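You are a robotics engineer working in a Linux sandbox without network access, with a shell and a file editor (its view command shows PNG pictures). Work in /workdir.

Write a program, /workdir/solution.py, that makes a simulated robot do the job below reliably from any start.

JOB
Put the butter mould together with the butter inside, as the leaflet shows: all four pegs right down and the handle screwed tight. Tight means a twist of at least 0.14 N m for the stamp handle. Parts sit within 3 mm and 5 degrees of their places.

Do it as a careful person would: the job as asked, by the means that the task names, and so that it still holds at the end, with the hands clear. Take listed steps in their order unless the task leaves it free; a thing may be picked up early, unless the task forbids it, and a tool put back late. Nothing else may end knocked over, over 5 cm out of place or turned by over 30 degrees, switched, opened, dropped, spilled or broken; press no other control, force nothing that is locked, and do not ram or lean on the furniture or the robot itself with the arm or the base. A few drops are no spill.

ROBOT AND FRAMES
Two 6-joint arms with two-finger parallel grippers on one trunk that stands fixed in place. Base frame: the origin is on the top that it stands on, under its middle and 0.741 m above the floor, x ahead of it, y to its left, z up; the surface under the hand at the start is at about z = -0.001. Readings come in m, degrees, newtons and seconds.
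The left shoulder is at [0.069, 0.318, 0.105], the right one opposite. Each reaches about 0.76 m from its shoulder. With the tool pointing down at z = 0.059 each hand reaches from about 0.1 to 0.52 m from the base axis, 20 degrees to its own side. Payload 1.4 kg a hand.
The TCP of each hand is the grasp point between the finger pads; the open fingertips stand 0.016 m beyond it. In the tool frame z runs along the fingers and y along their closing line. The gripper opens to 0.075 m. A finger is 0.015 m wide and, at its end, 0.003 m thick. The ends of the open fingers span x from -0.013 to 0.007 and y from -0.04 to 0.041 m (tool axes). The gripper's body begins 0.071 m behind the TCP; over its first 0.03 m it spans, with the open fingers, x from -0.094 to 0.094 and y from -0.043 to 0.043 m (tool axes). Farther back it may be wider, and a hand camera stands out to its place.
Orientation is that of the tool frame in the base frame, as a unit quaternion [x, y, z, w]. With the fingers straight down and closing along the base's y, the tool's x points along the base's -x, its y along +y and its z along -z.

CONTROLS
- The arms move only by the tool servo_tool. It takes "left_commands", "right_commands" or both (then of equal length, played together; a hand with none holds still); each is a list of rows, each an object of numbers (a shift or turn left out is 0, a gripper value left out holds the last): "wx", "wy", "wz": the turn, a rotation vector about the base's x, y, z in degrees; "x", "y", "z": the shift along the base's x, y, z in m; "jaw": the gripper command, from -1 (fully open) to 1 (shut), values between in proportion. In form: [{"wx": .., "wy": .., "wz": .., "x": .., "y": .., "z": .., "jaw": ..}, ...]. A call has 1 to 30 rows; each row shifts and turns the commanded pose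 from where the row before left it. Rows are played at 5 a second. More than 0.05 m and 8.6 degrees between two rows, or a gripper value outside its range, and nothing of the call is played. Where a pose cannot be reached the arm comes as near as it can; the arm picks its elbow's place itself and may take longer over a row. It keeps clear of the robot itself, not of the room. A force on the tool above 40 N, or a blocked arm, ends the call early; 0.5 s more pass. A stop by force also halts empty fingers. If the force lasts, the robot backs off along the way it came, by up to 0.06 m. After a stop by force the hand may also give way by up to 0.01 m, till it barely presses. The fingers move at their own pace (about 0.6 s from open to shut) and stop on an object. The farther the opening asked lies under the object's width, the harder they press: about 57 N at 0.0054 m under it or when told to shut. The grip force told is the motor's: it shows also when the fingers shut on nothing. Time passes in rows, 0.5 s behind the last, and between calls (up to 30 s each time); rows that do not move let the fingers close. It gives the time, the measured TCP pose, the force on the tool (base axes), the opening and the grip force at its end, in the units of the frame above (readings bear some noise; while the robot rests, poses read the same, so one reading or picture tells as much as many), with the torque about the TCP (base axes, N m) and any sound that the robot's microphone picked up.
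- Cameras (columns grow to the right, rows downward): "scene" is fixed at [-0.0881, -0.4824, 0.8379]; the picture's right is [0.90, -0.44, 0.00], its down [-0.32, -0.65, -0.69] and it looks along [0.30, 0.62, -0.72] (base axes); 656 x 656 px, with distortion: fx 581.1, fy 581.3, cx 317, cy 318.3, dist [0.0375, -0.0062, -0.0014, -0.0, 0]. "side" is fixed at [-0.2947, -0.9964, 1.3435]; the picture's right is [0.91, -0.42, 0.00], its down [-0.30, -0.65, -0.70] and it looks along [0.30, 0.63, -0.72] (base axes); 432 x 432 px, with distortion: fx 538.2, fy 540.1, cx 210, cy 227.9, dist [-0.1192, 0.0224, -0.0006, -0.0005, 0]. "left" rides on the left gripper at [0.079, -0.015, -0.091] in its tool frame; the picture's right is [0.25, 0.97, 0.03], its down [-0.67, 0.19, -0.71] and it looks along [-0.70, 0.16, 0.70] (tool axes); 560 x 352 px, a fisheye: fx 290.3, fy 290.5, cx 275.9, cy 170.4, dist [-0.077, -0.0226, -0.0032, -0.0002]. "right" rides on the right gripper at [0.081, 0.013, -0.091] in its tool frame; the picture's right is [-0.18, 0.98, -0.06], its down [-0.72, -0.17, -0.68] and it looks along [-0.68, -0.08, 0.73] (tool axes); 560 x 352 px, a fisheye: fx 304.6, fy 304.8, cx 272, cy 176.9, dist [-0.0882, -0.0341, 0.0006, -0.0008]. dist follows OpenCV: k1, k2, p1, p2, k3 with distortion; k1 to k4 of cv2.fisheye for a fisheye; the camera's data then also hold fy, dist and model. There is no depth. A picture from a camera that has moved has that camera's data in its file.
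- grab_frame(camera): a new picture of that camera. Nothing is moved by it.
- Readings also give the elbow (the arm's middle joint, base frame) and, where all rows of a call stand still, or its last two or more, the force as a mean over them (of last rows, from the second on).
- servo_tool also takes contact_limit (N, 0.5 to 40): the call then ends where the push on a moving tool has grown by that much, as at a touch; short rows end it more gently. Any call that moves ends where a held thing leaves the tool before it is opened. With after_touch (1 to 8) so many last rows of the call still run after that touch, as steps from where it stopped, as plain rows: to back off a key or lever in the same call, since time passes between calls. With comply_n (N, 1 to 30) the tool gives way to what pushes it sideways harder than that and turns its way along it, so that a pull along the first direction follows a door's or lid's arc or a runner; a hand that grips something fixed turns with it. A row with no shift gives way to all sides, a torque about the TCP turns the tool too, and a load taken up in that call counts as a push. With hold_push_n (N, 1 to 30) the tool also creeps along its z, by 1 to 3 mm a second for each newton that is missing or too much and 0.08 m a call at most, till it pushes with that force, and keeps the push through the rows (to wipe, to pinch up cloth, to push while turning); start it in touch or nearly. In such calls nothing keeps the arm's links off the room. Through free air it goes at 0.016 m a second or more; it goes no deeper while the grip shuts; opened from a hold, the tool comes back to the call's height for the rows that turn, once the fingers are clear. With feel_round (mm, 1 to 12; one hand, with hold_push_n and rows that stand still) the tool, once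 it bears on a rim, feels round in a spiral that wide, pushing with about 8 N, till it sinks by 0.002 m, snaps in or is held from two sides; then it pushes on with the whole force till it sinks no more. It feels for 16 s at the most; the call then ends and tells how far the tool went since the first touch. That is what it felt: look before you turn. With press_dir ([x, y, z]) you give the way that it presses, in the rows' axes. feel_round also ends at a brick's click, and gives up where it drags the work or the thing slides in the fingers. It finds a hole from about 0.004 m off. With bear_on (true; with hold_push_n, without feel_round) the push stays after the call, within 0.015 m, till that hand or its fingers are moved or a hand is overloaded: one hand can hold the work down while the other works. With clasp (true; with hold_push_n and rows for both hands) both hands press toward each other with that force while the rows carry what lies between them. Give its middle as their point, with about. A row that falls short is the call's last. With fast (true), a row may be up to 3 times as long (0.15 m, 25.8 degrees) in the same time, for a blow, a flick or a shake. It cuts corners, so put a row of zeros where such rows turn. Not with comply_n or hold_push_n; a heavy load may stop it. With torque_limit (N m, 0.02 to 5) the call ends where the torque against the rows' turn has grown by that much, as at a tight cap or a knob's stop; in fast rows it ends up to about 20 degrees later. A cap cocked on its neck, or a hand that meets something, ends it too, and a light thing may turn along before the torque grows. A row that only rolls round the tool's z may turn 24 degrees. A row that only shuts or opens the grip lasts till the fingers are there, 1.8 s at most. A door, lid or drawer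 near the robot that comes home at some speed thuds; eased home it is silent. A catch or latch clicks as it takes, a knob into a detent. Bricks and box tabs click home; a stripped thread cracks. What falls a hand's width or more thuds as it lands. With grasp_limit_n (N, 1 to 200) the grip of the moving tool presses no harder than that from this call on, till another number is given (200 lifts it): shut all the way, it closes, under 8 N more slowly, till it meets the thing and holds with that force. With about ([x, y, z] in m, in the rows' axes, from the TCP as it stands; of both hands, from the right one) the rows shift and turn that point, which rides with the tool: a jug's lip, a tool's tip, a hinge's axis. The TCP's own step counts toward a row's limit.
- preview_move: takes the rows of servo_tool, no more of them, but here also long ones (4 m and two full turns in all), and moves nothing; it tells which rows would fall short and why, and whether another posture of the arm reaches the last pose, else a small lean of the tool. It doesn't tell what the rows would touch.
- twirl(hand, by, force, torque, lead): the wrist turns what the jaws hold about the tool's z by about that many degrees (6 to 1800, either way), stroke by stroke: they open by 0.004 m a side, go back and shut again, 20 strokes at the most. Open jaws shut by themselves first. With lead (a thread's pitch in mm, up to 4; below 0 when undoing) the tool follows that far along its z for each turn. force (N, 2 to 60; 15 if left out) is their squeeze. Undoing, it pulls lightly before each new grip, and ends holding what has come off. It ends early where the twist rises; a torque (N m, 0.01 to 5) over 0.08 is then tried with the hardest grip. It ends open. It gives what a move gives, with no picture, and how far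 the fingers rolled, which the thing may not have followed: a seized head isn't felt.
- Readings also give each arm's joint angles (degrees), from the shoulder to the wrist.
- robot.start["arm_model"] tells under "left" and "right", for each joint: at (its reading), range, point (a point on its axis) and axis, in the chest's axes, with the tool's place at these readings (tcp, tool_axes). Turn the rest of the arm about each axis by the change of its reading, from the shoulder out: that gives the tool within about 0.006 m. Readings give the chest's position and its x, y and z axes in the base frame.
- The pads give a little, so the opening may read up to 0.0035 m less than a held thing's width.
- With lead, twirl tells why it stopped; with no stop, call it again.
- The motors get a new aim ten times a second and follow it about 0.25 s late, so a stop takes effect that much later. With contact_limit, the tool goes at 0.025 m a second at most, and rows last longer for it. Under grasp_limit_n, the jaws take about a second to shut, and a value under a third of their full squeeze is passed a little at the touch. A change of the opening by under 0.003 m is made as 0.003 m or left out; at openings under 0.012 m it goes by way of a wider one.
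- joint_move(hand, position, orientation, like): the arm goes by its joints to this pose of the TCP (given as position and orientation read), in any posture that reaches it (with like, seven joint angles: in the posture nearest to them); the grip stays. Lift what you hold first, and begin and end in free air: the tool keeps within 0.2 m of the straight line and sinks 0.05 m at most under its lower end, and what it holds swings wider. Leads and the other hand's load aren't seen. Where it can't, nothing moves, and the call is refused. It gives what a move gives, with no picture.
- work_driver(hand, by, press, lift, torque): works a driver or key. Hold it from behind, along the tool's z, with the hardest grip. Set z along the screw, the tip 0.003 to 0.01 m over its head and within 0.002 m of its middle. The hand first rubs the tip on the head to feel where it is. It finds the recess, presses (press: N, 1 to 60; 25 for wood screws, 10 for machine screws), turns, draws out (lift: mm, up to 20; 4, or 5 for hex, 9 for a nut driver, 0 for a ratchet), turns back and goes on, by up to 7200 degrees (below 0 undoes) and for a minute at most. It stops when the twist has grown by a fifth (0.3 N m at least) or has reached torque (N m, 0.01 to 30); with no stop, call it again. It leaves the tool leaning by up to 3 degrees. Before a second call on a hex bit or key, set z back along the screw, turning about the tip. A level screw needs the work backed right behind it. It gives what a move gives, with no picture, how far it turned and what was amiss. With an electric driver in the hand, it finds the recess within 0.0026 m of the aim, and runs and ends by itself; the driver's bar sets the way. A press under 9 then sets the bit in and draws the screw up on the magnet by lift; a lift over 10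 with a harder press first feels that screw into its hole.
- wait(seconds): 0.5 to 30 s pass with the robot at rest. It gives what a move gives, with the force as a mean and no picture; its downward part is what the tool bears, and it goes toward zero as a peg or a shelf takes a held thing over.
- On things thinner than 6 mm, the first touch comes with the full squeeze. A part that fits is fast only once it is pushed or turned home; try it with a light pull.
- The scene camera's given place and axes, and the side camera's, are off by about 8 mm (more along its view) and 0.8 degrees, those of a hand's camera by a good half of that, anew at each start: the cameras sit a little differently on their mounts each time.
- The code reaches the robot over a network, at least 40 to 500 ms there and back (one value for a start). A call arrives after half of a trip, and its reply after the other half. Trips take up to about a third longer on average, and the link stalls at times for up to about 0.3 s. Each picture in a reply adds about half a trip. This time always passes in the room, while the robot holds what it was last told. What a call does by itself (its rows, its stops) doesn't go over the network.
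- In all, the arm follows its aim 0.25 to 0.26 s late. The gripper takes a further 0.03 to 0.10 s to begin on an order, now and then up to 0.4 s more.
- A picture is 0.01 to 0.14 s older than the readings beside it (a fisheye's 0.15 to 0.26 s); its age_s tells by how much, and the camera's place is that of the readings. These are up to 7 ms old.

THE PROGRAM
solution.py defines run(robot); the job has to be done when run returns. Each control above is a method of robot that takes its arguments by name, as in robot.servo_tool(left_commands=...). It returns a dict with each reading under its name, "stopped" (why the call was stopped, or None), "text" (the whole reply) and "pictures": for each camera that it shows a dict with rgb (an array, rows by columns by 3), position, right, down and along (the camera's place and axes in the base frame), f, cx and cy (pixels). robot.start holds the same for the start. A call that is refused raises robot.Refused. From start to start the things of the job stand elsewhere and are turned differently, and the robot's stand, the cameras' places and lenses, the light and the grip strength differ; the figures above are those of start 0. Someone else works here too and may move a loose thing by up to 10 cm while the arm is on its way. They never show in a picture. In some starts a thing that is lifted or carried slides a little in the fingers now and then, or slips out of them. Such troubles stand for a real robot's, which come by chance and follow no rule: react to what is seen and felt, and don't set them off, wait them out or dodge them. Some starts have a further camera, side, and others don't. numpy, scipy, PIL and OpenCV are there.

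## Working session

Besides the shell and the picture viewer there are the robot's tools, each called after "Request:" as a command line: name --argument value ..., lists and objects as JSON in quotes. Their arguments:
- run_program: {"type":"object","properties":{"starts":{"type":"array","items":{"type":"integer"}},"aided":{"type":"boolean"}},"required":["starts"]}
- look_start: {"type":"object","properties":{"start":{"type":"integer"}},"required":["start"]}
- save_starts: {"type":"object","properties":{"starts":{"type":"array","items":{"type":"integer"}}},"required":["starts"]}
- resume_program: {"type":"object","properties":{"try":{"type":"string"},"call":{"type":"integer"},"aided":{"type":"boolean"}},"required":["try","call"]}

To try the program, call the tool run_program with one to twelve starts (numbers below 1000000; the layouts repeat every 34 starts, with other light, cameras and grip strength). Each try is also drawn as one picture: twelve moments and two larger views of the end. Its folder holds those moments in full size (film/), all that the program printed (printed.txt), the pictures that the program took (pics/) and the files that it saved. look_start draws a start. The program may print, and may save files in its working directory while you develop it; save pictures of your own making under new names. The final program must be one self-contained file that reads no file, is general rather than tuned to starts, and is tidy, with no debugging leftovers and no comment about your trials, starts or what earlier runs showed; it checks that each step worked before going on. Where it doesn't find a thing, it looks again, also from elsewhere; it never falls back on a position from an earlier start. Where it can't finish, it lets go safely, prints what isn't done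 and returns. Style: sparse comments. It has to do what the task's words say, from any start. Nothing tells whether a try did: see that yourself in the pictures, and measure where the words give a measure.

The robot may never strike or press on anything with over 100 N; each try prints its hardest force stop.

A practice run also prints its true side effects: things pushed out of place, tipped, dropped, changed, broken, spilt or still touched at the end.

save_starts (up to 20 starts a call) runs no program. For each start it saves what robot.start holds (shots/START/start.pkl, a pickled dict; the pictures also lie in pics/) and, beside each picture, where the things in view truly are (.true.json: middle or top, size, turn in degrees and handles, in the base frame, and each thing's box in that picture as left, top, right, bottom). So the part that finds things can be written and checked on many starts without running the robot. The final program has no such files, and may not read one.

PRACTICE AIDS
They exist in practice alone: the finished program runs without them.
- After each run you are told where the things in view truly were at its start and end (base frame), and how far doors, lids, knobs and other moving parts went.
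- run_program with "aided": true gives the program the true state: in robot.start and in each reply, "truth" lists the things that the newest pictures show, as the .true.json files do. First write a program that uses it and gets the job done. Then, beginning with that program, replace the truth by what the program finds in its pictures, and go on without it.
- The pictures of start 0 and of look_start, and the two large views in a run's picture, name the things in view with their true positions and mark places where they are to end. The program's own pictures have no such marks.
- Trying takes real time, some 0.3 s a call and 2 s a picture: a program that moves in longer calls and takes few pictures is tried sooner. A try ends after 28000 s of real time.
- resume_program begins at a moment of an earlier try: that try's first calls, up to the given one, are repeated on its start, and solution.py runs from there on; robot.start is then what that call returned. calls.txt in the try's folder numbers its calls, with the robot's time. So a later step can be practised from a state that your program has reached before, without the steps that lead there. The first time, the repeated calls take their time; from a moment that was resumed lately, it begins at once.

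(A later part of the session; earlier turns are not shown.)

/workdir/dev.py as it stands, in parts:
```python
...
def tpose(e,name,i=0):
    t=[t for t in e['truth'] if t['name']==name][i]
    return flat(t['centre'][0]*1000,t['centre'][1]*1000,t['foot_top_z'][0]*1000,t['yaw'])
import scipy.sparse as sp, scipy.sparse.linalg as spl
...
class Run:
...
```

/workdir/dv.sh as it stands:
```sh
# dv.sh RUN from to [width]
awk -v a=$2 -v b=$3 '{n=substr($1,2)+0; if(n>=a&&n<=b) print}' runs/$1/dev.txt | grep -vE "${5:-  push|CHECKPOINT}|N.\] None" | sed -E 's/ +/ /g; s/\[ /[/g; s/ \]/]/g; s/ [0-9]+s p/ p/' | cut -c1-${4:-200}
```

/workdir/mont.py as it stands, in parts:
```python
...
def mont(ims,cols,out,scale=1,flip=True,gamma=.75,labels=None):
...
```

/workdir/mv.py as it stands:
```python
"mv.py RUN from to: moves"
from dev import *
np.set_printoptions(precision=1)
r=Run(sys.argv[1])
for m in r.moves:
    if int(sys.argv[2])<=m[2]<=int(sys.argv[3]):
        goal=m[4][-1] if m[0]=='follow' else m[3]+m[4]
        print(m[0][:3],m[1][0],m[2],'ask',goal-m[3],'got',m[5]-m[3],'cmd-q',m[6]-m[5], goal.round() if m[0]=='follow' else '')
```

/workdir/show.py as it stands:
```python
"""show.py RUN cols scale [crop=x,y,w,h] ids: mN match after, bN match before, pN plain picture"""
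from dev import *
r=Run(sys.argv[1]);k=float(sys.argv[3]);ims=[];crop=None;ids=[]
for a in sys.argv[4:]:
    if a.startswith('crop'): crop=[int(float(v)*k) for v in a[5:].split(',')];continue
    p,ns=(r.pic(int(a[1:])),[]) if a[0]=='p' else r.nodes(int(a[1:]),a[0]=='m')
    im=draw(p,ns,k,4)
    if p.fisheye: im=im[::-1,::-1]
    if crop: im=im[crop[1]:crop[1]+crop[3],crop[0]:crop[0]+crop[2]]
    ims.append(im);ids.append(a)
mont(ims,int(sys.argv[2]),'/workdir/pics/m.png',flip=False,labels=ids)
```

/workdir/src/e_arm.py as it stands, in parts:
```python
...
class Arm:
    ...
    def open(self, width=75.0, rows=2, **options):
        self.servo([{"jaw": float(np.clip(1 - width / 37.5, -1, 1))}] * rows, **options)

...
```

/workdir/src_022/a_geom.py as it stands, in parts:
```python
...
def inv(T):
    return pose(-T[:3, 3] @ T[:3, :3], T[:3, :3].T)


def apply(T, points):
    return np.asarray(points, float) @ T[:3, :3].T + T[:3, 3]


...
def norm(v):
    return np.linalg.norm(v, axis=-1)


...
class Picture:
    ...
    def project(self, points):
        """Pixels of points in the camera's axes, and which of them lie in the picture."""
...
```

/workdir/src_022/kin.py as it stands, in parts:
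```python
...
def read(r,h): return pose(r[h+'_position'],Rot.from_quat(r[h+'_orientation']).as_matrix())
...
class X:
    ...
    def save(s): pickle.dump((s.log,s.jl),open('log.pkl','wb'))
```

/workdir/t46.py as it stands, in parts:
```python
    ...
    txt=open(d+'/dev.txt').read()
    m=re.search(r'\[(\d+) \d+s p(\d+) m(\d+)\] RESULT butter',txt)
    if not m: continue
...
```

Request:
run_program --starts '[4,19,28,31,1,5,9,12]' --aided true

```text
start 4: the program ran to its end; ended at 1705 s after 723 calls; force stops 0; side effects: none; picture: runs/024_start4/film.png
truly, at the start (base frame, m): mould board middle [0.318, 0.205, 0.011], turned -104.0 degrees; long side middle [0.35, 0.529, 0.038], turned 92.0 degrees; long side middle [0.402, 0.531, 0.038], turned 92.0 degrees; end piece middle [0.246, 0.526, 0.038], turned 92.0 degrees; end piece middle [0.298, 0.528, 0.038], turned 92.0 degrees; peg middle [0.138, -0.027, 0.036], turned -3.0 degrees; peg middle [0.151, -0.071, 0.036], turned -104.0 degrees; peg middle [0.163, -0.115, 0.036], turned -45.0 degrees; peg middle [0.176, -0.159, 0.036], turned 68.0 degrees; butter block middle [0.473, -0.003, 0.022], turned -97.0 degrees; butter stamp middle [0.464, 0.174, 0.012], turned 82.0 degrees; stamp handle middle [0.559, 0.189, 0.012], turned -103.0 degrees; slotted holder middle [0.324, 0.529, 0.007], turned -88.0 degrees; butter tile middle [0.428, -0.119, 0.0], turned -82.0 degrees; peg holder middle [0.157, -0.093, 0.014], turned -74.0 degrees
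truly, at the end (base frame, m): mould board middle [0.318, 0.205, 0.011], turned -104.0 degrees; long side middle [0.353, 0.196, 0.048], turned -104.0 degrees; long side middle [0.282, 0.213, 0.048], turned 76.0 degrees; end piece middle [0.302, 0.145, 0.048], turned -14.0 degrees; end piece middle [0.331, 0.265, 0.048], turned -14.0 degrees; peg middle [0.334, 0.122, 0.064], turned 118.0 degrees; peg middle [0.151, -0.071, 0.036], turned -104.0 degrees; peg middle [0.164, -0.116, 0.036], turned -45.0 degrees; peg middle [0.209, -0.15, 0.026], turned 134.0 degrees; butter block middle [0.473, -0.003, 0.022], turned -97.0 degrees; butter stamp middle [0.464, 0.174, 0.012], turned 82.0 degrees; stamp handle middle [0.559, 0.189, 0.012], turned -103.0 degrees; slotted holder middle [0.325, 0.529, 0.007], turned -88.0 degrees; butter tile middle [0.428, -0.119, 0.0], turned -82.0 degrees; peg holder middle [0.157, -0.094, 0.014], turned -74.0 degrees
Giving up: the peg is not to be found.
Not done: peg not in its place, peg not in its place, peg not in its place, butter not in its place, stamp not in its place, handle not in its place, handle not tight.

start 19: the program ran to its end; ended at 1275 s after 639 calls; force stops 0; side effects: none; picture: runs/024_start19/film.png
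truly, at the start (base frame, m): mould board middle [0.279, 0.264, 0.013], turned 86.0 degrees; long side middle [0.301, 0.595, 0.04], turned 96.0 degrees; long side middle [0.352, 0.601, 0.04], turned 96.0 degrees; end piece middle [0.197, 0.583, 0.04], turned 96.0 degrees; end piece middle [0.249, 0.589, 0.04], turned 96.0 degrees; peg middle [0.275, 0.041, 0.038], turned -126.0 degrees; peg middle [0.278, -0.005, 0.038], turned -9.0 degrees; peg middle [0.281, -0.05, 0.038], turned -152.0 degrees; peg middle [0.284, -0.096, 0.038], turned -123.0 degrees; butter block middle [0.053, 0.111, 0.02], turned 148.0 degrees; butter stamp middle [0.492, 0.541, 0.014], turned -171.0 degrees; stamp handle middle [0.541, 0.292, 0.014], turned -61.0 degrees; butter tile middle [0.416, 0.041, 0.002], turned -83.0 degrees; leaflet middle [0.694, 0.229, 0.131], turned -91.0 degrees; peg holder middle [0.28, -0.027, 0.016], turned -86.0 degrees; slotted holder middle [0.275, 0.592, 0.009], turned -84.0 degrees
truly, at the end (base frame, m): mould board middle [0.279, 0.264, 0.013], turned 86.0 degrees; long side middle [0.242, 0.267, 0.05], turned -94.0 degrees; long side middle [0.315, 0.262, 0.05], turned -93.0 degrees; end piece middle [0.228, 0.583, 0.026], turned 96.0 degrees; end piece middle [0.275, 0.203, 0.05], turned -4.0 degrees; peg middle [0.275, 0.041, 0.038], turned -126.0 degrees; peg middle [0.278, -0.005, 0.038], turned -9.0 degrees; peg middle [0.281, -0.05, 0.038], turned -152.0 degrees; peg middle [0.284, -0.096, 0.038], turned -123.0 degrees; butter block middle [0.053, 0.111, 0.02], turned 148.0 degrees; butter stamp middle [0.492, 0.541, 0.014], turned -171.0 degrees; stamp handle middle [0.541, 0.292, 0.014], turned -61.0 degrees; slotted holder middle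 [0.28, 0.593, 0.009], turned -84.0 degrees; apple cider bottle middle [0.323, -0.742, 0.073], turned -91.0 degrees; cherry cider bottle middle [0.251, -0.841, 0.073], turned -91.0 degrees
Giving up: the end piece does not stay in its place.
Not done: end piece not in its place, peg not in its place, peg not in its place, peg not in its place, peg not in its place, butter not in its place, stamp not in its place, handle not in its place, handle not tight.

start 28: the program ran to its end; ended at 1024 s after 497 calls; force stops 1, the hardest at 43 N; side effects: none; picture: runs/024_start28/film.png
truly, at the start (base frame, m): mould board middle [0.292, 0.214, 0.006], turned -96.0 degrees; long side middle [0.298, 0.459, 0.033], turned 106.0 degrees; long side middle [0.348, 0.473, 0.033], turned 106.0 degrees; end piece middle [0.198, 0.43, 0.033], turned 106.0 degrees; end piece middle [0.248, 0.445, 0.033], turned 106.0 degrees; peg middle [0.189, 0.009, 0.031], turned -15.0 degrees; peg middle [0.2, -0.036, 0.031], turned -83.0 degrees; peg middle [0.211, -0.08, 0.031], turned -99.0 degrees; peg middle [0.222, -0.125, 0.031], turned 126.0 degrees; butter block middle [0.426, -0.109, 0.013], turned 67.0 degrees; butter stamp middle [0.447, 0.12, 0.007], turned 86.0 degrees; stamp handle middle [0.427, 0.393, 0.007], turned -20.0 degrees; slotted holder middle [0.273, 0.452, 0.002], turned -74.0 degrees; butter tile middle [0.331, -0.073, -0.005], turned -96.0 degrees; peg holder middle [0.206, -0.058, 0.009], turned -76.0 degrees
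truly, at the end (base frame, m): mould board middle [0.296, 0.31, 0.006], turned -96.0 degrees; long side middle [0.333, 0.312, 0.043], turned -95.0 degrees; long side middle [0.26, 0.321, 0.043], turned -95.0 degrees; end piece middle [0.29, 0.249, 0.043], turned 173.0 degrees; end piece middle [0.169, 0.181, 0.007], turned 138.0 degrees; peg middle [0.189, 0.009, 0.031], turned -15.0 degrees; peg middle [0.2, -0.036, 0.031], turned -83.0 degrees; peg middle [0.211, -0.08, 0.031], turned -99.0 degrees; peg middle [0.222, -0.125, 0.031], turned 126.0 degrees; butter block middle [0.426, -0.109, 0.013], turned 67.0 degrees; butter stamp middle [0.447, 0.12, 0.007], turned 86.0 degrees; stamp handle middle [0.454, 0.382, 0.007], turned -7.0 degrees; peg holder middle [0.206, -0.058, 0.009], turned -76.0 degrees; butter tile middle [0.331, -0.073, -0.005], turned -96.0 degrees; slotted holder middle [0.281, 0.506, 0.002], turned -91.0 degrees; leaflet middle [0.632, 0.098, 0.124], turned -89.0 degrees
Giving up: the arm is stopped on its way.
Not done: long side not in its place, end piece not in its place, peg not in its place, peg not in its place, peg not in its place, peg not in its place, butter not in its place, stamp not in its place, handle not in its place, handle not tight.

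start 31: the program ran to its end; ended at 2303 s after 1017 calls; force stops 0; side effects: none; picture: runs/024_start31/film.png
truly, at the start (base frame, m): mould board middle [0.226, -0.17, 0.006], turned -69.0 degrees; long side middle [0.343, 0.157, 0.033], turned 116.0 degrees; long side middle [0.39, 0.18, 0.033], turned 116.0 degrees; end piece middle [0.25, 0.111, 0.033], turned 116.0 degrees; end piece middle [0.297, 0.134, 0.033], turned 116.0 degrees; peg middle [0.215, -0.373, 0.031], turned -45.0 degrees; peg middle [0.201, -0.417, 0.031], turned -23.0 degrees; peg middle [0.187, -0.46, 0.031], turned -164.0 degrees; peg middle [0.172, -0.504, 0.031], turned 0.0 degrees; butter block middle [0.465, -0.267, 0.013], turned -59.0 degrees; butter stamp middle [0.479, -0.448, 0.015], turned -133.0 degrees; stamp handle middle [0.455, -0.098, 0.007], turned 52.0 degrees; butter tile middle [0.452, -0.434, -0.005], turned -11.0 degrees; slotted holder middle [0.32, 0.145, 0.002], turned -64.0 degrees; peg holder middle [0.194, -0.439, 0.009], turned -108.0 degrees; lid middle [0.695, 0.279, 0.117], turned -87.0 degrees
truly, at the end (base frame, m): mould board middle [0.226, -0.17, 0.006], turned -69.0 degrees; long side middle [0.193, -0.185, 0.043], turned 111.0 degrees; long side middle [0.26, -0.156, 0.043], turned 111.0 degrees; end piece middle [0.248, -0.228, 0.043], turned 22.0 degrees; end piece middle [0.204, -0.112, 0.043], turned 22.0 degrees; peg middle [0.215, -0.373, 0.031], turned -45.0 degrees; peg middle [0.287, -0.227, 0.059], turned -86.0 degrees; peg middle [0.21, -0.082, 0.042], turned -176.0 degrees; peg middle [0.219, -0.256, 0.059], turned -144.0 degrees; butter block middle [0.465, -0.267, 0.013], turned -59.0 degrees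; butter stamp middle [0.48, -0.448, 0.015], turned -134.0 degrees; stamp handle middle [0.455, -0.098, 0.007], turned 52.0 degrees; peg holder middle [0.194, -0.439, 0.009], turned -108.0 degrees; butter tile middle [0.453, -0.434, -0.005], turned -12.0 degrees
Giving up: the peg is not to be found.
Not done: peg not in its place, peg not in its place, butter not in its place, stamp not in its place, handle not in its place, handle not tight.

start 1: the program ran to its end; ended at 1227 s after 596 calls; force stops 12, the hardest at 46 N; side effects: none; picture: runs/024_start1/film.png
truly, at the start (base frame, m): mould board middle [0.43, 0.249, 0.007], turned -120.0 degrees; long side middle [0.7, 0.329, 0.034], turned 24.0 degrees; long side middle [0.721, 0.281, 0.034], turned 24.0 degrees; end piece middle [0.658, 0.424, 0.034], turned 24.0 degrees; end piece middle [0.679, 0.376, 0.034], turned 24.0 degrees; peg middle [0.163, 0.163, 0.032], turned 30.0 degrees; peg middle [0.121, 0.144, 0.032], turned 13.0 degrees; peg middle [0.078, 0.126, 0.032], turned 4.0 degrees; peg middle [0.036, 0.107, 0.032], turned 163.0 degrees; butter block middle [0.207, -0.069, 0.02], turned -35.0 degrees; butter stamp middle [0.412, -0.064, 0.008], turned 174.0 degrees; stamp handle middle [0.561, 0.132, 0.008], turned -132.0 degrees; slotted holder middle [0.689, 0.352, 0.003], turned -156.0 degrees; butter tile middle [0.277, -0.017, -0.004], turned 47.0 degrees; leaflet middle [0.67, -0.093, 0.125], turned -140.0 degrees; peg holder middle [0.099, 0.135, 0.01], turned -156.0 degrees
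truly, at the end (base frame, m): mould board middle [0.43, 0.249, 0.007], turned -120.0 degrees; long side middle [0.461, 0.23, 0.044], turned 60.0 degrees; long side middle [0.398, 0.268, 0.044], turned 60.0 degrees; end piece middle [0.398, 0.196, 0.044], turned -31.0 degrees; end piece middle [0.46, 0.303, 0.044], turned -31.0 degrees; peg middle [0.162, 0.161, 0.032], turned 40.0 degrees; peg middle [0.36, 0.203, 0.06], turned -76.0 degrees; peg middle [0.191, 0.133, -0.001], turned -30.0 degrees; peg middle [0.422, 0.165, 0.06], turned -135.0 degrees; butter block middle [0.207, -0.069, 0.02], turned -35.0 degrees; butter stamp middle [0.412, -0.064, 0.008], turned 174.0 degrees; stamp handle middle [0.572, 0.11, 0.008], turned -131.0 degrees
Giving up: the peg does not stay in its place.
Not done: peg not in its place, peg not in its place, butter not in its place, stamp not in its place, handle not in its place, handle not tight.

start 5: the program ran to its end; ended at 1545 s after 617 calls; force stops 6, the hardest at 44 N; side effects: none; picture: runs/024_start5/film.png
truly, at the start (base frame, m): mould board middle [0.22, -0.23, 0.01], turned 86.0 degrees; long side middle [0.358, 0.042, 0.037], turned 102.0 degrees; long side middle [0.433, 0.065, 0.037], turned 101.0 degrees; end piece middle [0.279, 0.035, 0.037], turned 101.0 degrees; end piece middle [0.33, 0.045, 0.037], turned 101.0 degrees; peg middle [0.188, -0.466, 0.035], turned -159.0 degrees; peg middle [0.156, -0.499, 0.035], turned -51.0 degrees; peg middle [0.125, -0.533, 0.035], turned -47.0 degrees; peg middle [0.093, -0.566, 0.035], turned -11.0 degrees; butter block middle [0.442, -0.499, 0.021], turned -59.0 degrees; butter stamp middle [0.437, -0.307, 0.011], turned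 171.0 degrees; stamp handle middle [0.468, -0.154, 0.011], turned -140.0 degrees; leaflet middle [0.652, -0.296, 0.128], turned -96.0 degrees; butter tile middle [0.355, -0.52, -0.001], turned -95.0 degrees; slotted holder middle [0.356, 0.05, 0.006], turned -79.0 degrees; peg holder middle [0.14, -0.516, 0.013], turned -134.0 degrees
truly, at the end (base frame, m): mould board middle [0.22, -0.23, 0.01], turned 86.0 degrees; long side middle [0.257, -0.234, 0.047], turned 86.0 degrees; long side middle [0.184, -0.228, 0.047], turned 86.0 degrees; end piece middle [0.215, -0.292, 0.047], turned -4.0 degrees; end piece middle [0.224, -0.169, 0.047], turned -4.0 degrees; peg middle [0.189, -0.472, 0.035], turned -158.0 degrees; peg middle [0.21, -0.039, 0.002], turned -150.0 degrees; peg middle [0.251, -0.309, 0.063], turned 21.0 degrees; peg middle [0.093, -0.571, 0.035], turned -13.0 degrees; butter block middle [0.442, -0.499, 0.021], turned -59.0 degrees; butter stamp middle [0.437, -0.307, 0.011], turned 171.0 degrees; stamp handle middle [0.468, -0.154, 0.011], turned -140.0 degrees; peg holder middle [0.141, -0.522, 0.013], turned -134.0 degrees; butter tile middle [0.355, -0.52, -0.001], turned -95.0 degrees
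Giving up: the peg does not stay in its place.
Not done: peg not in its place, peg not in its place, peg not in its place, butter not in its place, stamp not in its place, handle not in its place, handle not tight.

start 9: the program ran to its end; ended at 1873 s after 864 calls; force stops 0; side effects: none; picture: runs/024_start9/film.png
truly, at the start (base frame, m): mould board middle [0.237, 0.043, 0.012], turned 94.0 degrees; long side middle [0.289, 0.319, 0.039], turned 66.0 degrees; long side middle [0.336, 0.297, 0.039], turned 66.0 degrees; end piece middle [0.194, 0.361, 0.039], turned 66.0 degrees; end piece middle [0.241, 0.34, 0.039], turned 66.0 degrees; peg middle [0.167, -0.152, 0.037], turned 55.0 degrees; peg middle [0.172, -0.197, 0.037], turned 19.0 degrees; peg middle [0.178, -0.243, 0.037], turned 48.0 degrees; peg middle [0.183, -0.289, 0.037], turned -94.0 degrees; butter block middle [0.437, 0.104, 0.019], turned 116.0 degrees; butter stamp middle [0.455, -0.173, 0.019], turned -164.0 degrees; stamp handle middle [0.499, 0.19, 0.013], turned -102.0 degrees; butter tile middle [0.415, -0.25, 0.001], turned 106.0 degrees; slotted holder middle [0.265, 0.329, 0.008], turned -114.0 degrees; peg holder middle [0.175, -0.22, 0.015], turned -83.0 degrees; lid middle [0.702, 0.446, 0.123], turned -28.0 degrees
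truly, at the end (base frame, m): mould board middle [0.237, 0.043, 0.012], turned 94.0 degrees; long side middle [0.201, 0.041, 0.049], turned -86.0 degrees; long side middle [0.274, 0.046, 0.049], turned -86.0 degrees; end piece middle [0.242, -0.019, 0.049], turned -176.0 degrees; end piece middle [0.234, 0.105, 0.049], turned 4.0 degrees; peg middle [0.268, 0.121, 0.065], turned 166.0 degrees; peg middle [0.196, 0.116, 0.065], turned 17.0 degrees; peg middle [0.207, -0.035, 0.065], turned -161.0 degrees; peg middle [0.279, -0.03, 0.065], turned -11.0 degrees; butter block middle [0.237, 0.045, 0.049], turned 95.0 degrees; butter stamp middle [0.237, 0.043, 0.087], turned -85.0 degrees; stamp handle middle [0.237, 0.043, 0.113], turned 48.0 degrees; slotted holder middle [0.265, 0.329, 0.008], turned -114.0 degrees; peg holder middle [0.176, -0.221, 0.015], turned -83.0 degrees
The mould is together and the handle is tight.

start 12: the program ran to its end; ended at 2082 s after 845 calls; force stops 0; side effects: none; picture: runs/024_start12/film.png
truly, at the start (base frame, m): mould board middle [0.343, 0.218, 0.013], turned -37.0 degrees; long side middle [0.514, 0.454, 0.04], turned 51.0 degrees; long side middle [0.554, 0.421, 0.04], turned -130.0 degrees; end piece middle [0.433, 0.52, 0.04], turned 51.0 degrees; end piece middle [0.473, 0.487, 0.04], turned 51.0 degrees; peg middle [0.19, 0.176, 0.038], turned -167.0 degrees; peg middle [0.148, 0.158, 0.038], turned 14.0 degrees; peg middle [0.105, 0.14, 0.038], turned -54.0 degrees; peg middle [0.063, 0.122, 0.038], turned 170.0 degrees; butter block middle [0.234, -0.1, 0.028], turned -158.0 degrees; butter stamp middle [0.486, 0.07, 0.014], turned -103.0 degrees; stamp handle middle [0.563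, 0.283, 0.014], turned -130.0 degrees; butter tile middle [0.246, -0.047, 0.002], turned -81.0 degrees; leaflet middle [0.582, -0.124, 0.131], turned -130.0 degrees; slotted holder middle [0.494, 0.471, 0.009], turned -129.0 degrees
truly, at the end (base frame, m): mould board middle [0.343, 0.218, 0.013], turned -37.0 degrees; long side middle [0.365, 0.246, 0.05], turned -37.0 degrees; long side middle [0.321, 0.188, 0.05], turned 143.0 degrees; end piece middle [0.392, 0.18, 0.05], turned 53.0 degrees; end piece middle [0.294, 0.253, 0.05], turned 53.0 degrees; peg middle [0.426, 0.201, 0.066], turned -107.0 degrees; peg middle [0.148, 0.158, 0.038], turned 14.0 degrees; peg middle [0.106, 0.14, 0.038], turned -71.0 degrees; peg middle [0.063, 0.122, 0.038], turned 170.0 degrees; butter block middle [0.234, -0.1, 0.028], turned -158.0 degrees; butter stamp middle [0.486, 0.07, 0.014], turned -103.0 degrees; stamp handle middle [0.563, 0.283, 0.014], turned -130.0 degrees; slotted holder middle [0.493, 0.471, 0.009], turned -129.0 degrees
Giving up: the peg is not to be found.
Not done: peg not in its place, peg not in its place, peg not in its place, butter not in its place, stamp not in its place, handle not in its place, handle not tight.
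```

```bash
cd /workdir && for d in runs/024*; do echo "== $d"; grep -E "INJECT|DROP|TROUBLE|LOST|MEET" $d/dev.txt | sed -E 's/ +/ /g; s/ [0-9]+s p[0-9]+ m[0-9]+//; s/np.(int|float)64//g; s/([0-9]\.[0-9]{2})[0-9]+/\1/g' | cut -c1-70 | head -16 | tr '\n' ';'; echo; done
```

```text
== runs/024_start1
[0 0s p-1 m-1] INJECT {(7): (0.78), (1): (0.73), (5): (0.99), (6): (0.;[136] DROP long side [723.9 284.3 78.4];[137] LOST long side;[152] MEET [-33.4 -47.9 46.4 -59.9 -3.3 75.9] [30.5 12.5 32. ] [-24.5 ;[324] DROP peg [118.6 143.3 90.6];[325] LOST peg;[390] DROP peg [ 76.8 120.9 91.1];[391] LOST peg;[413] LOST peg;[425] LOST peg;[437] LOST peg;[449] LOST peg;[461] LOST peg;[469] LOST peg;[481] LOST peg;[495] LOST peg;
== runs/024_start12
[0 0s p-1 m-1] INJECT {(1): (0.12), (5): (0.25), (8): (0.12), (2): (0.;[143] DROP long side [554.5 423.6 73.3];[144] LOST long side;[194] DROP end piece [434.3 521.9 77. ];[195] LOST end piece;[213] MEET [ -53.2 -8.8 62.3 -145.9 -6.5 88. ] [31.1 11.6 32. ] [-13.6;[371] DROP peg [105.1 139.9 90.1];[372] LOST peg;[486] TROUBLE the peg is not to be found;[604] TROUBLE the peg is not to be found;[720] TROUBLE the peg is not to be found;[841] TROUBLE the peg is not to be found;
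== runs/024_start19
[0 0s p-1 m-1] INJECT {(2): (0.16), (8): (0.81), (4): (0.82), (10): (0;[166] DROP end piece [196. 584.9 71.3];[167] LOST end piece;[172] TROUBLE no hand can take the end piece;[172] TROUBLE no hand can take the end piece;[172] TROUBLE no hand can take the end piece;[185] LOST end piece;[208] LOST end piece;[225] LOST end piece;[242] LOST end piece;[259] LOST end piece;[294] LOST end piece;[300] LOST end piece;[356] LOST rack;[370] LOST rack;[384] LOST rack;
== runs/024_start28
[0 0s p-1 m-1] INJECT {(3): (0.86), (2): (0.94), (6): (0.49), (1): (0.;[141] DROP long side [344.9 472.9 71.9];[142] LOST long side;[147] TROUBLE no hand can take the long side;[161] MEET [ -49.9 5.5 48.7 -144.4 -11.3 90.9] [ 25. -12.7 32. ] [70.9;[210] DROP end piece [196.6 427.9 74.9];[211] LOST end piece;[231] MEET [ 33.5 -10.2 24. -53.9 44.8 -50.9] [-6.4 11.8 32. ] [53. 0.;[333] DROP end piece [245.3 443.2 73.6];[334] LOST end piece;[350] MEET [ -52.9 -9. 62.7 -143.8 -8.7 90.9] [ 32.6 -11. 32. ] [-12.9;[371] LOST board;[442] TROUBLE the end piece does not go into its place;[444] TROUBLE the arm is stopped on its way;[446] TROUBLE the arm is stopped on its way;[448] TROUBLE the arm is stopped on its way;
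== runs/024_start31
[0 0s p-1 m-1] INJECT {(4): (0.81), (9): (0.30), (3): (0.98), (6): (1.;[229] DROP end piece [295.4 135.6 70.1];[230] LOST end piece;[250] MEET [ 64.4 -34.9 45. -69.9 7. 99.4] [ 6.9 14.1 32. ] [-53. 0. 5;[306] DROP peg [ 199.4 -417.5 89.5];[307] LOST peg;[398] TROUBLE the peg is not to be found;[530] DROP peg [ 187. -460.1 89.9];[531] LOST peg;[649] TROUBLE the peg is not to be found;[771] TROUBLE the peg is not to be found;[891] TROUBLE the peg is not to be found;[1014] TROUBLE the peg is not to be found;
== runs/024_start4
[0 0s p-1 m-1] INJECT {(1): (0.48), (10): (0.30), (9): (0.31), (5): (0;[105] LOST long side;[154] DROP long side [399.5 533. 75.3];[155] LOST long side;[170] MEET [ -43. -17.7 68.1 -137.1 11. 87.7] [31.9 10.2 32. ] [-23.6 ;[330] DROP peg [ 187.2 -161.8 83.3];[331] LOST peg;[440] TROUBLE the peg is not to be found;[553] TROUBLE the peg is not to be found;[636] TROUBLE the peg is not to be found;[720] TROUBLE the peg is not to be found;
== runs/024_start5
[0 0s p-1 m-1] INJECT {(10): (1.06), (5): (0.20), (1): (0.19), (6): (1;[116] LOST long side;[227] DROP long side [430. 64.5 70.4];[228] LOST long side;[235] LOST long side;[250] MEET [-57.3 -31.8 40.3 -66.8 -22.7 -90.4] [-5.2 12.8 32. ] [26. ;[411] DROP peg [ 157.2 -504.6 89.2];[412] LOST peg;[426] LOST peg;[440] LOST peg;[454] LOST peg;[466] LOST peg;[480] LOST peg;[494] LOST peg;[536] LOST peg;[538] LOST peg;
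== runs/024_start9
[0 0s p-1 m-1] INJECT {(1): (0.26), (6): (0.26), (3): (1.04), (2): (0.;[135] DROP long side [287.2 319.3 71.9];[136] LOST long side;[182] DROP end piece [192.9 363. 72.3];[183] LOST end piece;[198] MEET [-68. -15.7 30.1 -69. -17.2 -99.2] [ 31.5 -10.8 32. ] [-0. ;[262] DROP end piece [240.9 342.6 74.2];[263] LOST end piece;[390] DROP peg [ 161.2 -153.3 82.5];[391] LOST peg;[508] TROUBLE the peg is not to be found;
```

```bash
cd /workdir && sh dv.sh 024_start1 325 345 170 "  push|CHECKPOINT| look "; sh dv.sh 024_start1 391 425 170 "  push|CHECKPOINT| look "; sh dv.sh 024_start5 412 440 170 "  push|CHECKPOINT| look "; python3 mv.py 024_start5 420 426 | cut -c1-180;  python3 mv.py 024_start1 405 413 | cut -c1-180
```

```text
[325 p81 m330] SAYS servo_tool ['heard: thud'] None
[325 p81 m330] LOST peg
[328 p82 m342] find peg True 0.52+0.81 [314.5 172.1 28.2] left err [-0.5 1.9 -1.2]
[330 p83 m354] find peg True 0.50+0.88 [316.4 174.2 28.6] left err [-2.4 -0.2 -1.6]
[330 p83 m354] PLAN peg left tilt 110 cost 71.5 [243. 90.6 7.]
[332 p84 m355] part 0.84/63 err [-1. -1.4 -1.1]
[334 p85 m356] part 0.79/67 err [-1.1 -0.6 -1.3]
[338 p85 m356] gripped 12.6 51.0 [0.2 -1.1 0.3 0.1 -0.6 -0.3]
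[343 p86 m357] pushed [-0.8 -0.2 1.7 0.1 0.3 -0.8]
[391 p95 m384] SAYS servo_tool ['heard: thud'] None
[391 p95 m384] LOST peg
[394 p96 m396] find peg False 0.34+0.55 [343.4 142.2 154.6] None err [16.6 60.8 -86.6]
[396 p97 m408] find peg False 0.40+0.57 [343.4 142.2 154.6] None err [16.6 60.8 -86.6]
[398 p98 m420] find peg False 0.39+0.64 [343.4 142.2 154.6] None err [16.6 60.8 -86.6]
[400 p99 m432] find peg False 0.45+0.67 [343.4 142.2 154.6] None err [16.6 60.8 -86.6]
[402 p100 m444] find peg True 0.69+0.72 [187.6 127.1 6.4] left err [3.4 5.9 0.6]
[404 p101 m456] find peg True 0.64+0.78 [190.1 128. 6.6] left err [0.9 5. 0.4]
[404 p101 m456] PLAN peg left tilt 90 cost 113.7 [439.4 47. 7.]
[407 p102 m457] part 0.87/63 err [0.5 2.7 -1.]
[409 p103 m458] part 0.75/67 err [0.9 2.2 -1.1]
[411 p103 m458] SAYS servo_tool ['stopped in row 10 (left hand): the force on the tool passed its limit at 42 N (the readings are from after the stop); the commanded pose
[413 p103 m458] LOST peg
[415 p104 m470] find peg True 0.68+0.66 [192.1 129.7 6.8] left err [-1.1 3.3 0.2]
[417 p105 m482] find peg True 0.71+0.66 [190.6 131.2 6.7] left err [0.4 1.8 0.3]
[417 p105 m482] PLAN peg left tilt 90 cost 113.4 [439.4 47. 7.]
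[419 p106 m483] part 0.69/68 err [-4.2 5.6 -2.]
[421 p107 m484] part 0.55/70 err [-2.6 5.3 -1.8]
[423 p107 m484] SAYS servo_tool ['stopped in row 10 (left hand): the force on the tool passed its limit at 43 N (the readings are from after the stop); the commanded pose
[425 p107 m484] LOST peg
[412 p101 m385] LOST peg
[415 p102 m397] find peg True 0.43+0.79 [112. -484.3 6.9] right err [3. 9.3 0.1]
[417 p103 m409] find peg True 0.41+0.82 [112.3 -483.3 5.9] right err [2.7 8.3 1.1]
[417 p103 m409] PLAN peg right tilt -60 cost 78.5 [229.4 -13. 7.]
[420 p104 m410] part 0.86/40 err [4.2 6.5 -1.7]
[422 p105 m411] part 0.89/40 err [4. 6.2 -1.3]
[424 p105 m411] SAYS servo_tool ['stopped in row 10 (right hand): the force on the tool passed its limit at 42 N (the readings are from after the stop); the commanded pos
[426 p105 m411] LOST peg
[428 p106 m423] find peg True 0.57+0.79 [111. -483.7 8.] right err [4. 8.7 -1.]
[430 p107 m435] find peg True 0.53+0.81 [110.2 -482.1 6.7] right err [4.8 7.1 0.3]
[430 p107 m435] PLAN peg right tilt -60 cost 78.3 [229.4 -13. 7.]
[432 p108 m436] part 0.86/40 err [4.2 6.7 -2.]
[434 p109 m437] part 0.89/41 err [4.3 6.2 -1.4]
[438 p109 m437] SAYS servo_tool ['stopped in row 2 (right hand): the force on the tool passed its limit at 44 N (the readings are from after the stop); the commanded pose
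[440 p109 m437] LOST peg
fol r 421 ask [-0.6  0.   4.1 -4.3 -0.1  0.4] got [-0.1 -0.4  2.1 -1.8  0.   0.2] cmd-q [-1.1  0.4  2.9 -3.2 -1.   0.9] [-53. -32.  57. -38. -30. -63.]
fol r 424 ask [-0.4  2.4  6.6 -5.4 -0.8  0.6] got [ 0.3 -0.4  0.3 -0.7 -0.4  1. ] cmd-q [ 0.2 -0.1  0.  -0.  -0.1  0. ] [-53. -30.  62. -45. -30. -63.]
fol r 425 ask [-0.3 -1.8 -8.7 10.4  0.1  0.3] got [-0.9 -1.5 -7.7 10.  -0.2  0.7] cmd-q [ 0.  -1.2 -1.3  0.9  0.3  0.3] [-52. -35.  47. -30. -29. -62.]
fol l 406 ask [ 49.2  -3.6  18.4 -14.4 -23.3 144.3] got [ 49.6  -4.8  18.5 -14.7 -23.5 144.5] cmd-q [ 0.2  0.   0.9 -0.6 -0.6  0.4] [-34. -15.  43. -32.  -1.  96.]
fol l 408 ask [ 0.2  2.6  3.2 -4.5  0.3 -2. ] got [ 0.8  1.9  1.1 -1.5 -0.7 -2.1] cmd-q [-0.   1.6  2.9 -3.7  1.8 -0.6] [-34. -13.  47. -37.  -1.  94.]
fol l 411 ask [ -0.7   2.9   5.9 -14.    1.5   1. ] got [-0.1 -0.  -0.   0.1 -0.3  0.2] cmd-q [-0.2  0.   0.   0.  -0.   0. ] [-34. -11.  51. -44.  -1.  94.]
fol l 412 ask [ 0.1 -1.2 -8.8 10.2  0.  -0.1] got [ 0.3 -1.2 -7.9 10.1  0.1 -0.3] cmd-q [ 0.4 -1.1 -1.3  0.8 -0.1 -0.6] [-33. -15.  36. -19.  -3.  93.]
```

```bash
cd /workdir && python3 show.py 024_start1 3 1.0 m396 m432 m444 m456 m458 m484; cp pics/m.png pics/m1.png;  python3 show.py 024_start5 3 1.0 m397 m410 m411; python3 -c "
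from PIL import Image
a,b=Image.open('pics/m1.png'),Image.open('pics/m.png');c=Image.new('RGB',(a.width,a.height+b.height));c.paste(a,(0,0));c.paste(b,(0,a.height));c.save('pics/m.png')"
```

```text
(no output)
```

View /workdir/pics/m.png

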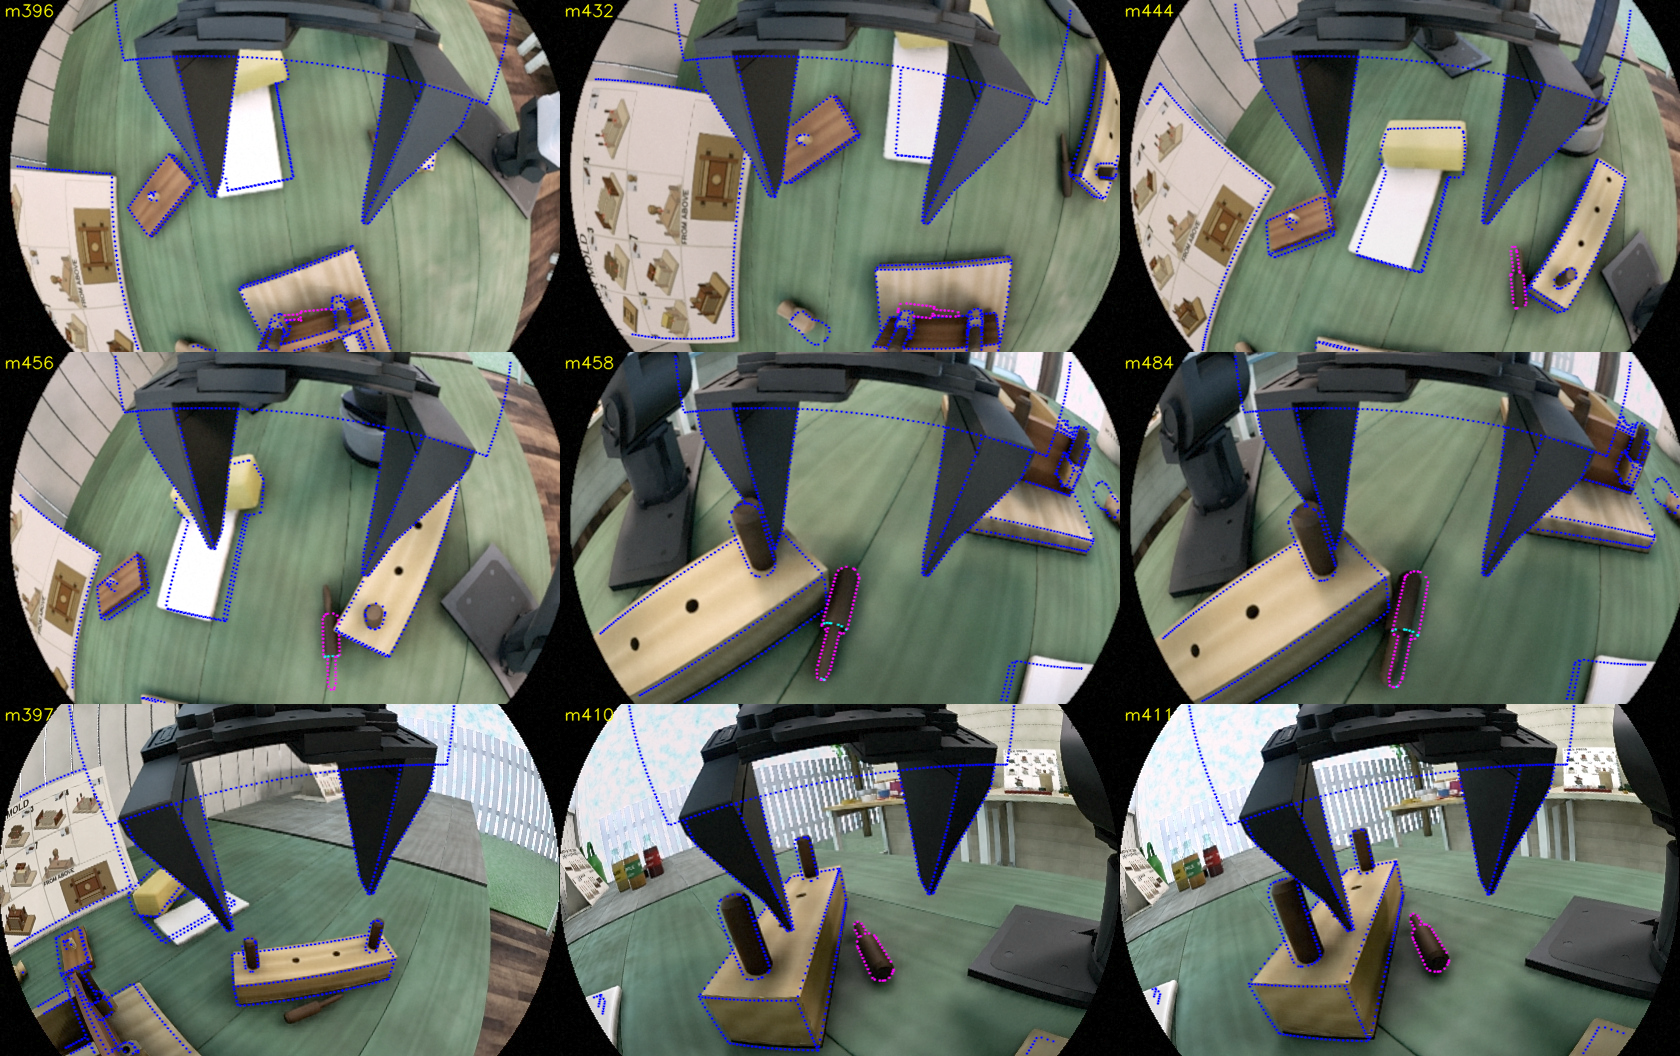

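```bash
cd /workdir && cat > look.py <<'E'
"""look.py cols RUN:call:name ... crops round a loose part, from the first pictures after a call"""
from dev import *
import re
ims=[]
for a in sys.argv[2:]:
    run,call,name,n=(a.split(':')+['2'])[:4];r=Run(run)
    p0=[int(p) for c,p in re.findall(r'\[(\d+) \d+s p(\d+)',open(r.dir+'/dev.txt').read()) if int(c)<=int(call)][-1]
    name=name.replace('_',' ')
    old=[np.array(u['centre']) for d in r.pics[max(p0-12,0):p0+1] for u in d['truth'] if u['name']==name]
    got=0
    for p in range(p0+1,min(p0+12,len(r.pics))):
        new=[u for u in r.pics[p]['truth'] if u['name']==name and min(norm(np.array(u['centre'])-o) for o in old)>.006]
        if not new: continue
        M=[m for m in r.matches if m['pic']==p]
        if not M: continue
        b=[u for d in r.pics for u in d['truth'] if u['name']=='mould board'][0]
        pic=r.pic(p);c=np.array(new[0]['centre'])*1000-Z*b['foot_top_z'][0]*1000
        uv,ok=pic.project(apply(inv(M[0]['tool']@M[0]['mount']),c))
        if not ok: continue
        im=cv2.resize(cv2.getRectSubPix(pic.rgb,(160,130),tuple(uv.tolist())),(400,325),interpolation=cv2.INTER_CUBIC)
        cv2.putText(im,f"{run[4:]} p{p} t{new[0]['tilt']} z{c[2]:.0f}",(3,14),0,.5,(255,255,0));ims.append(im);got+=1
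        if got==int(n): break
    if not got: print(a,'no new place')
mont(ims,int(sys.argv[1]),'/workdir/pics/m.png',flip=False)
E
python3 look.py 4 024_start4:331:peg 024_start31:307:peg 024_start31:531:peg 024_start9:391:peg 024_start12:372:peg 024_start19:167:end_piece
```

```text
024_start12:372:peg no new place
```

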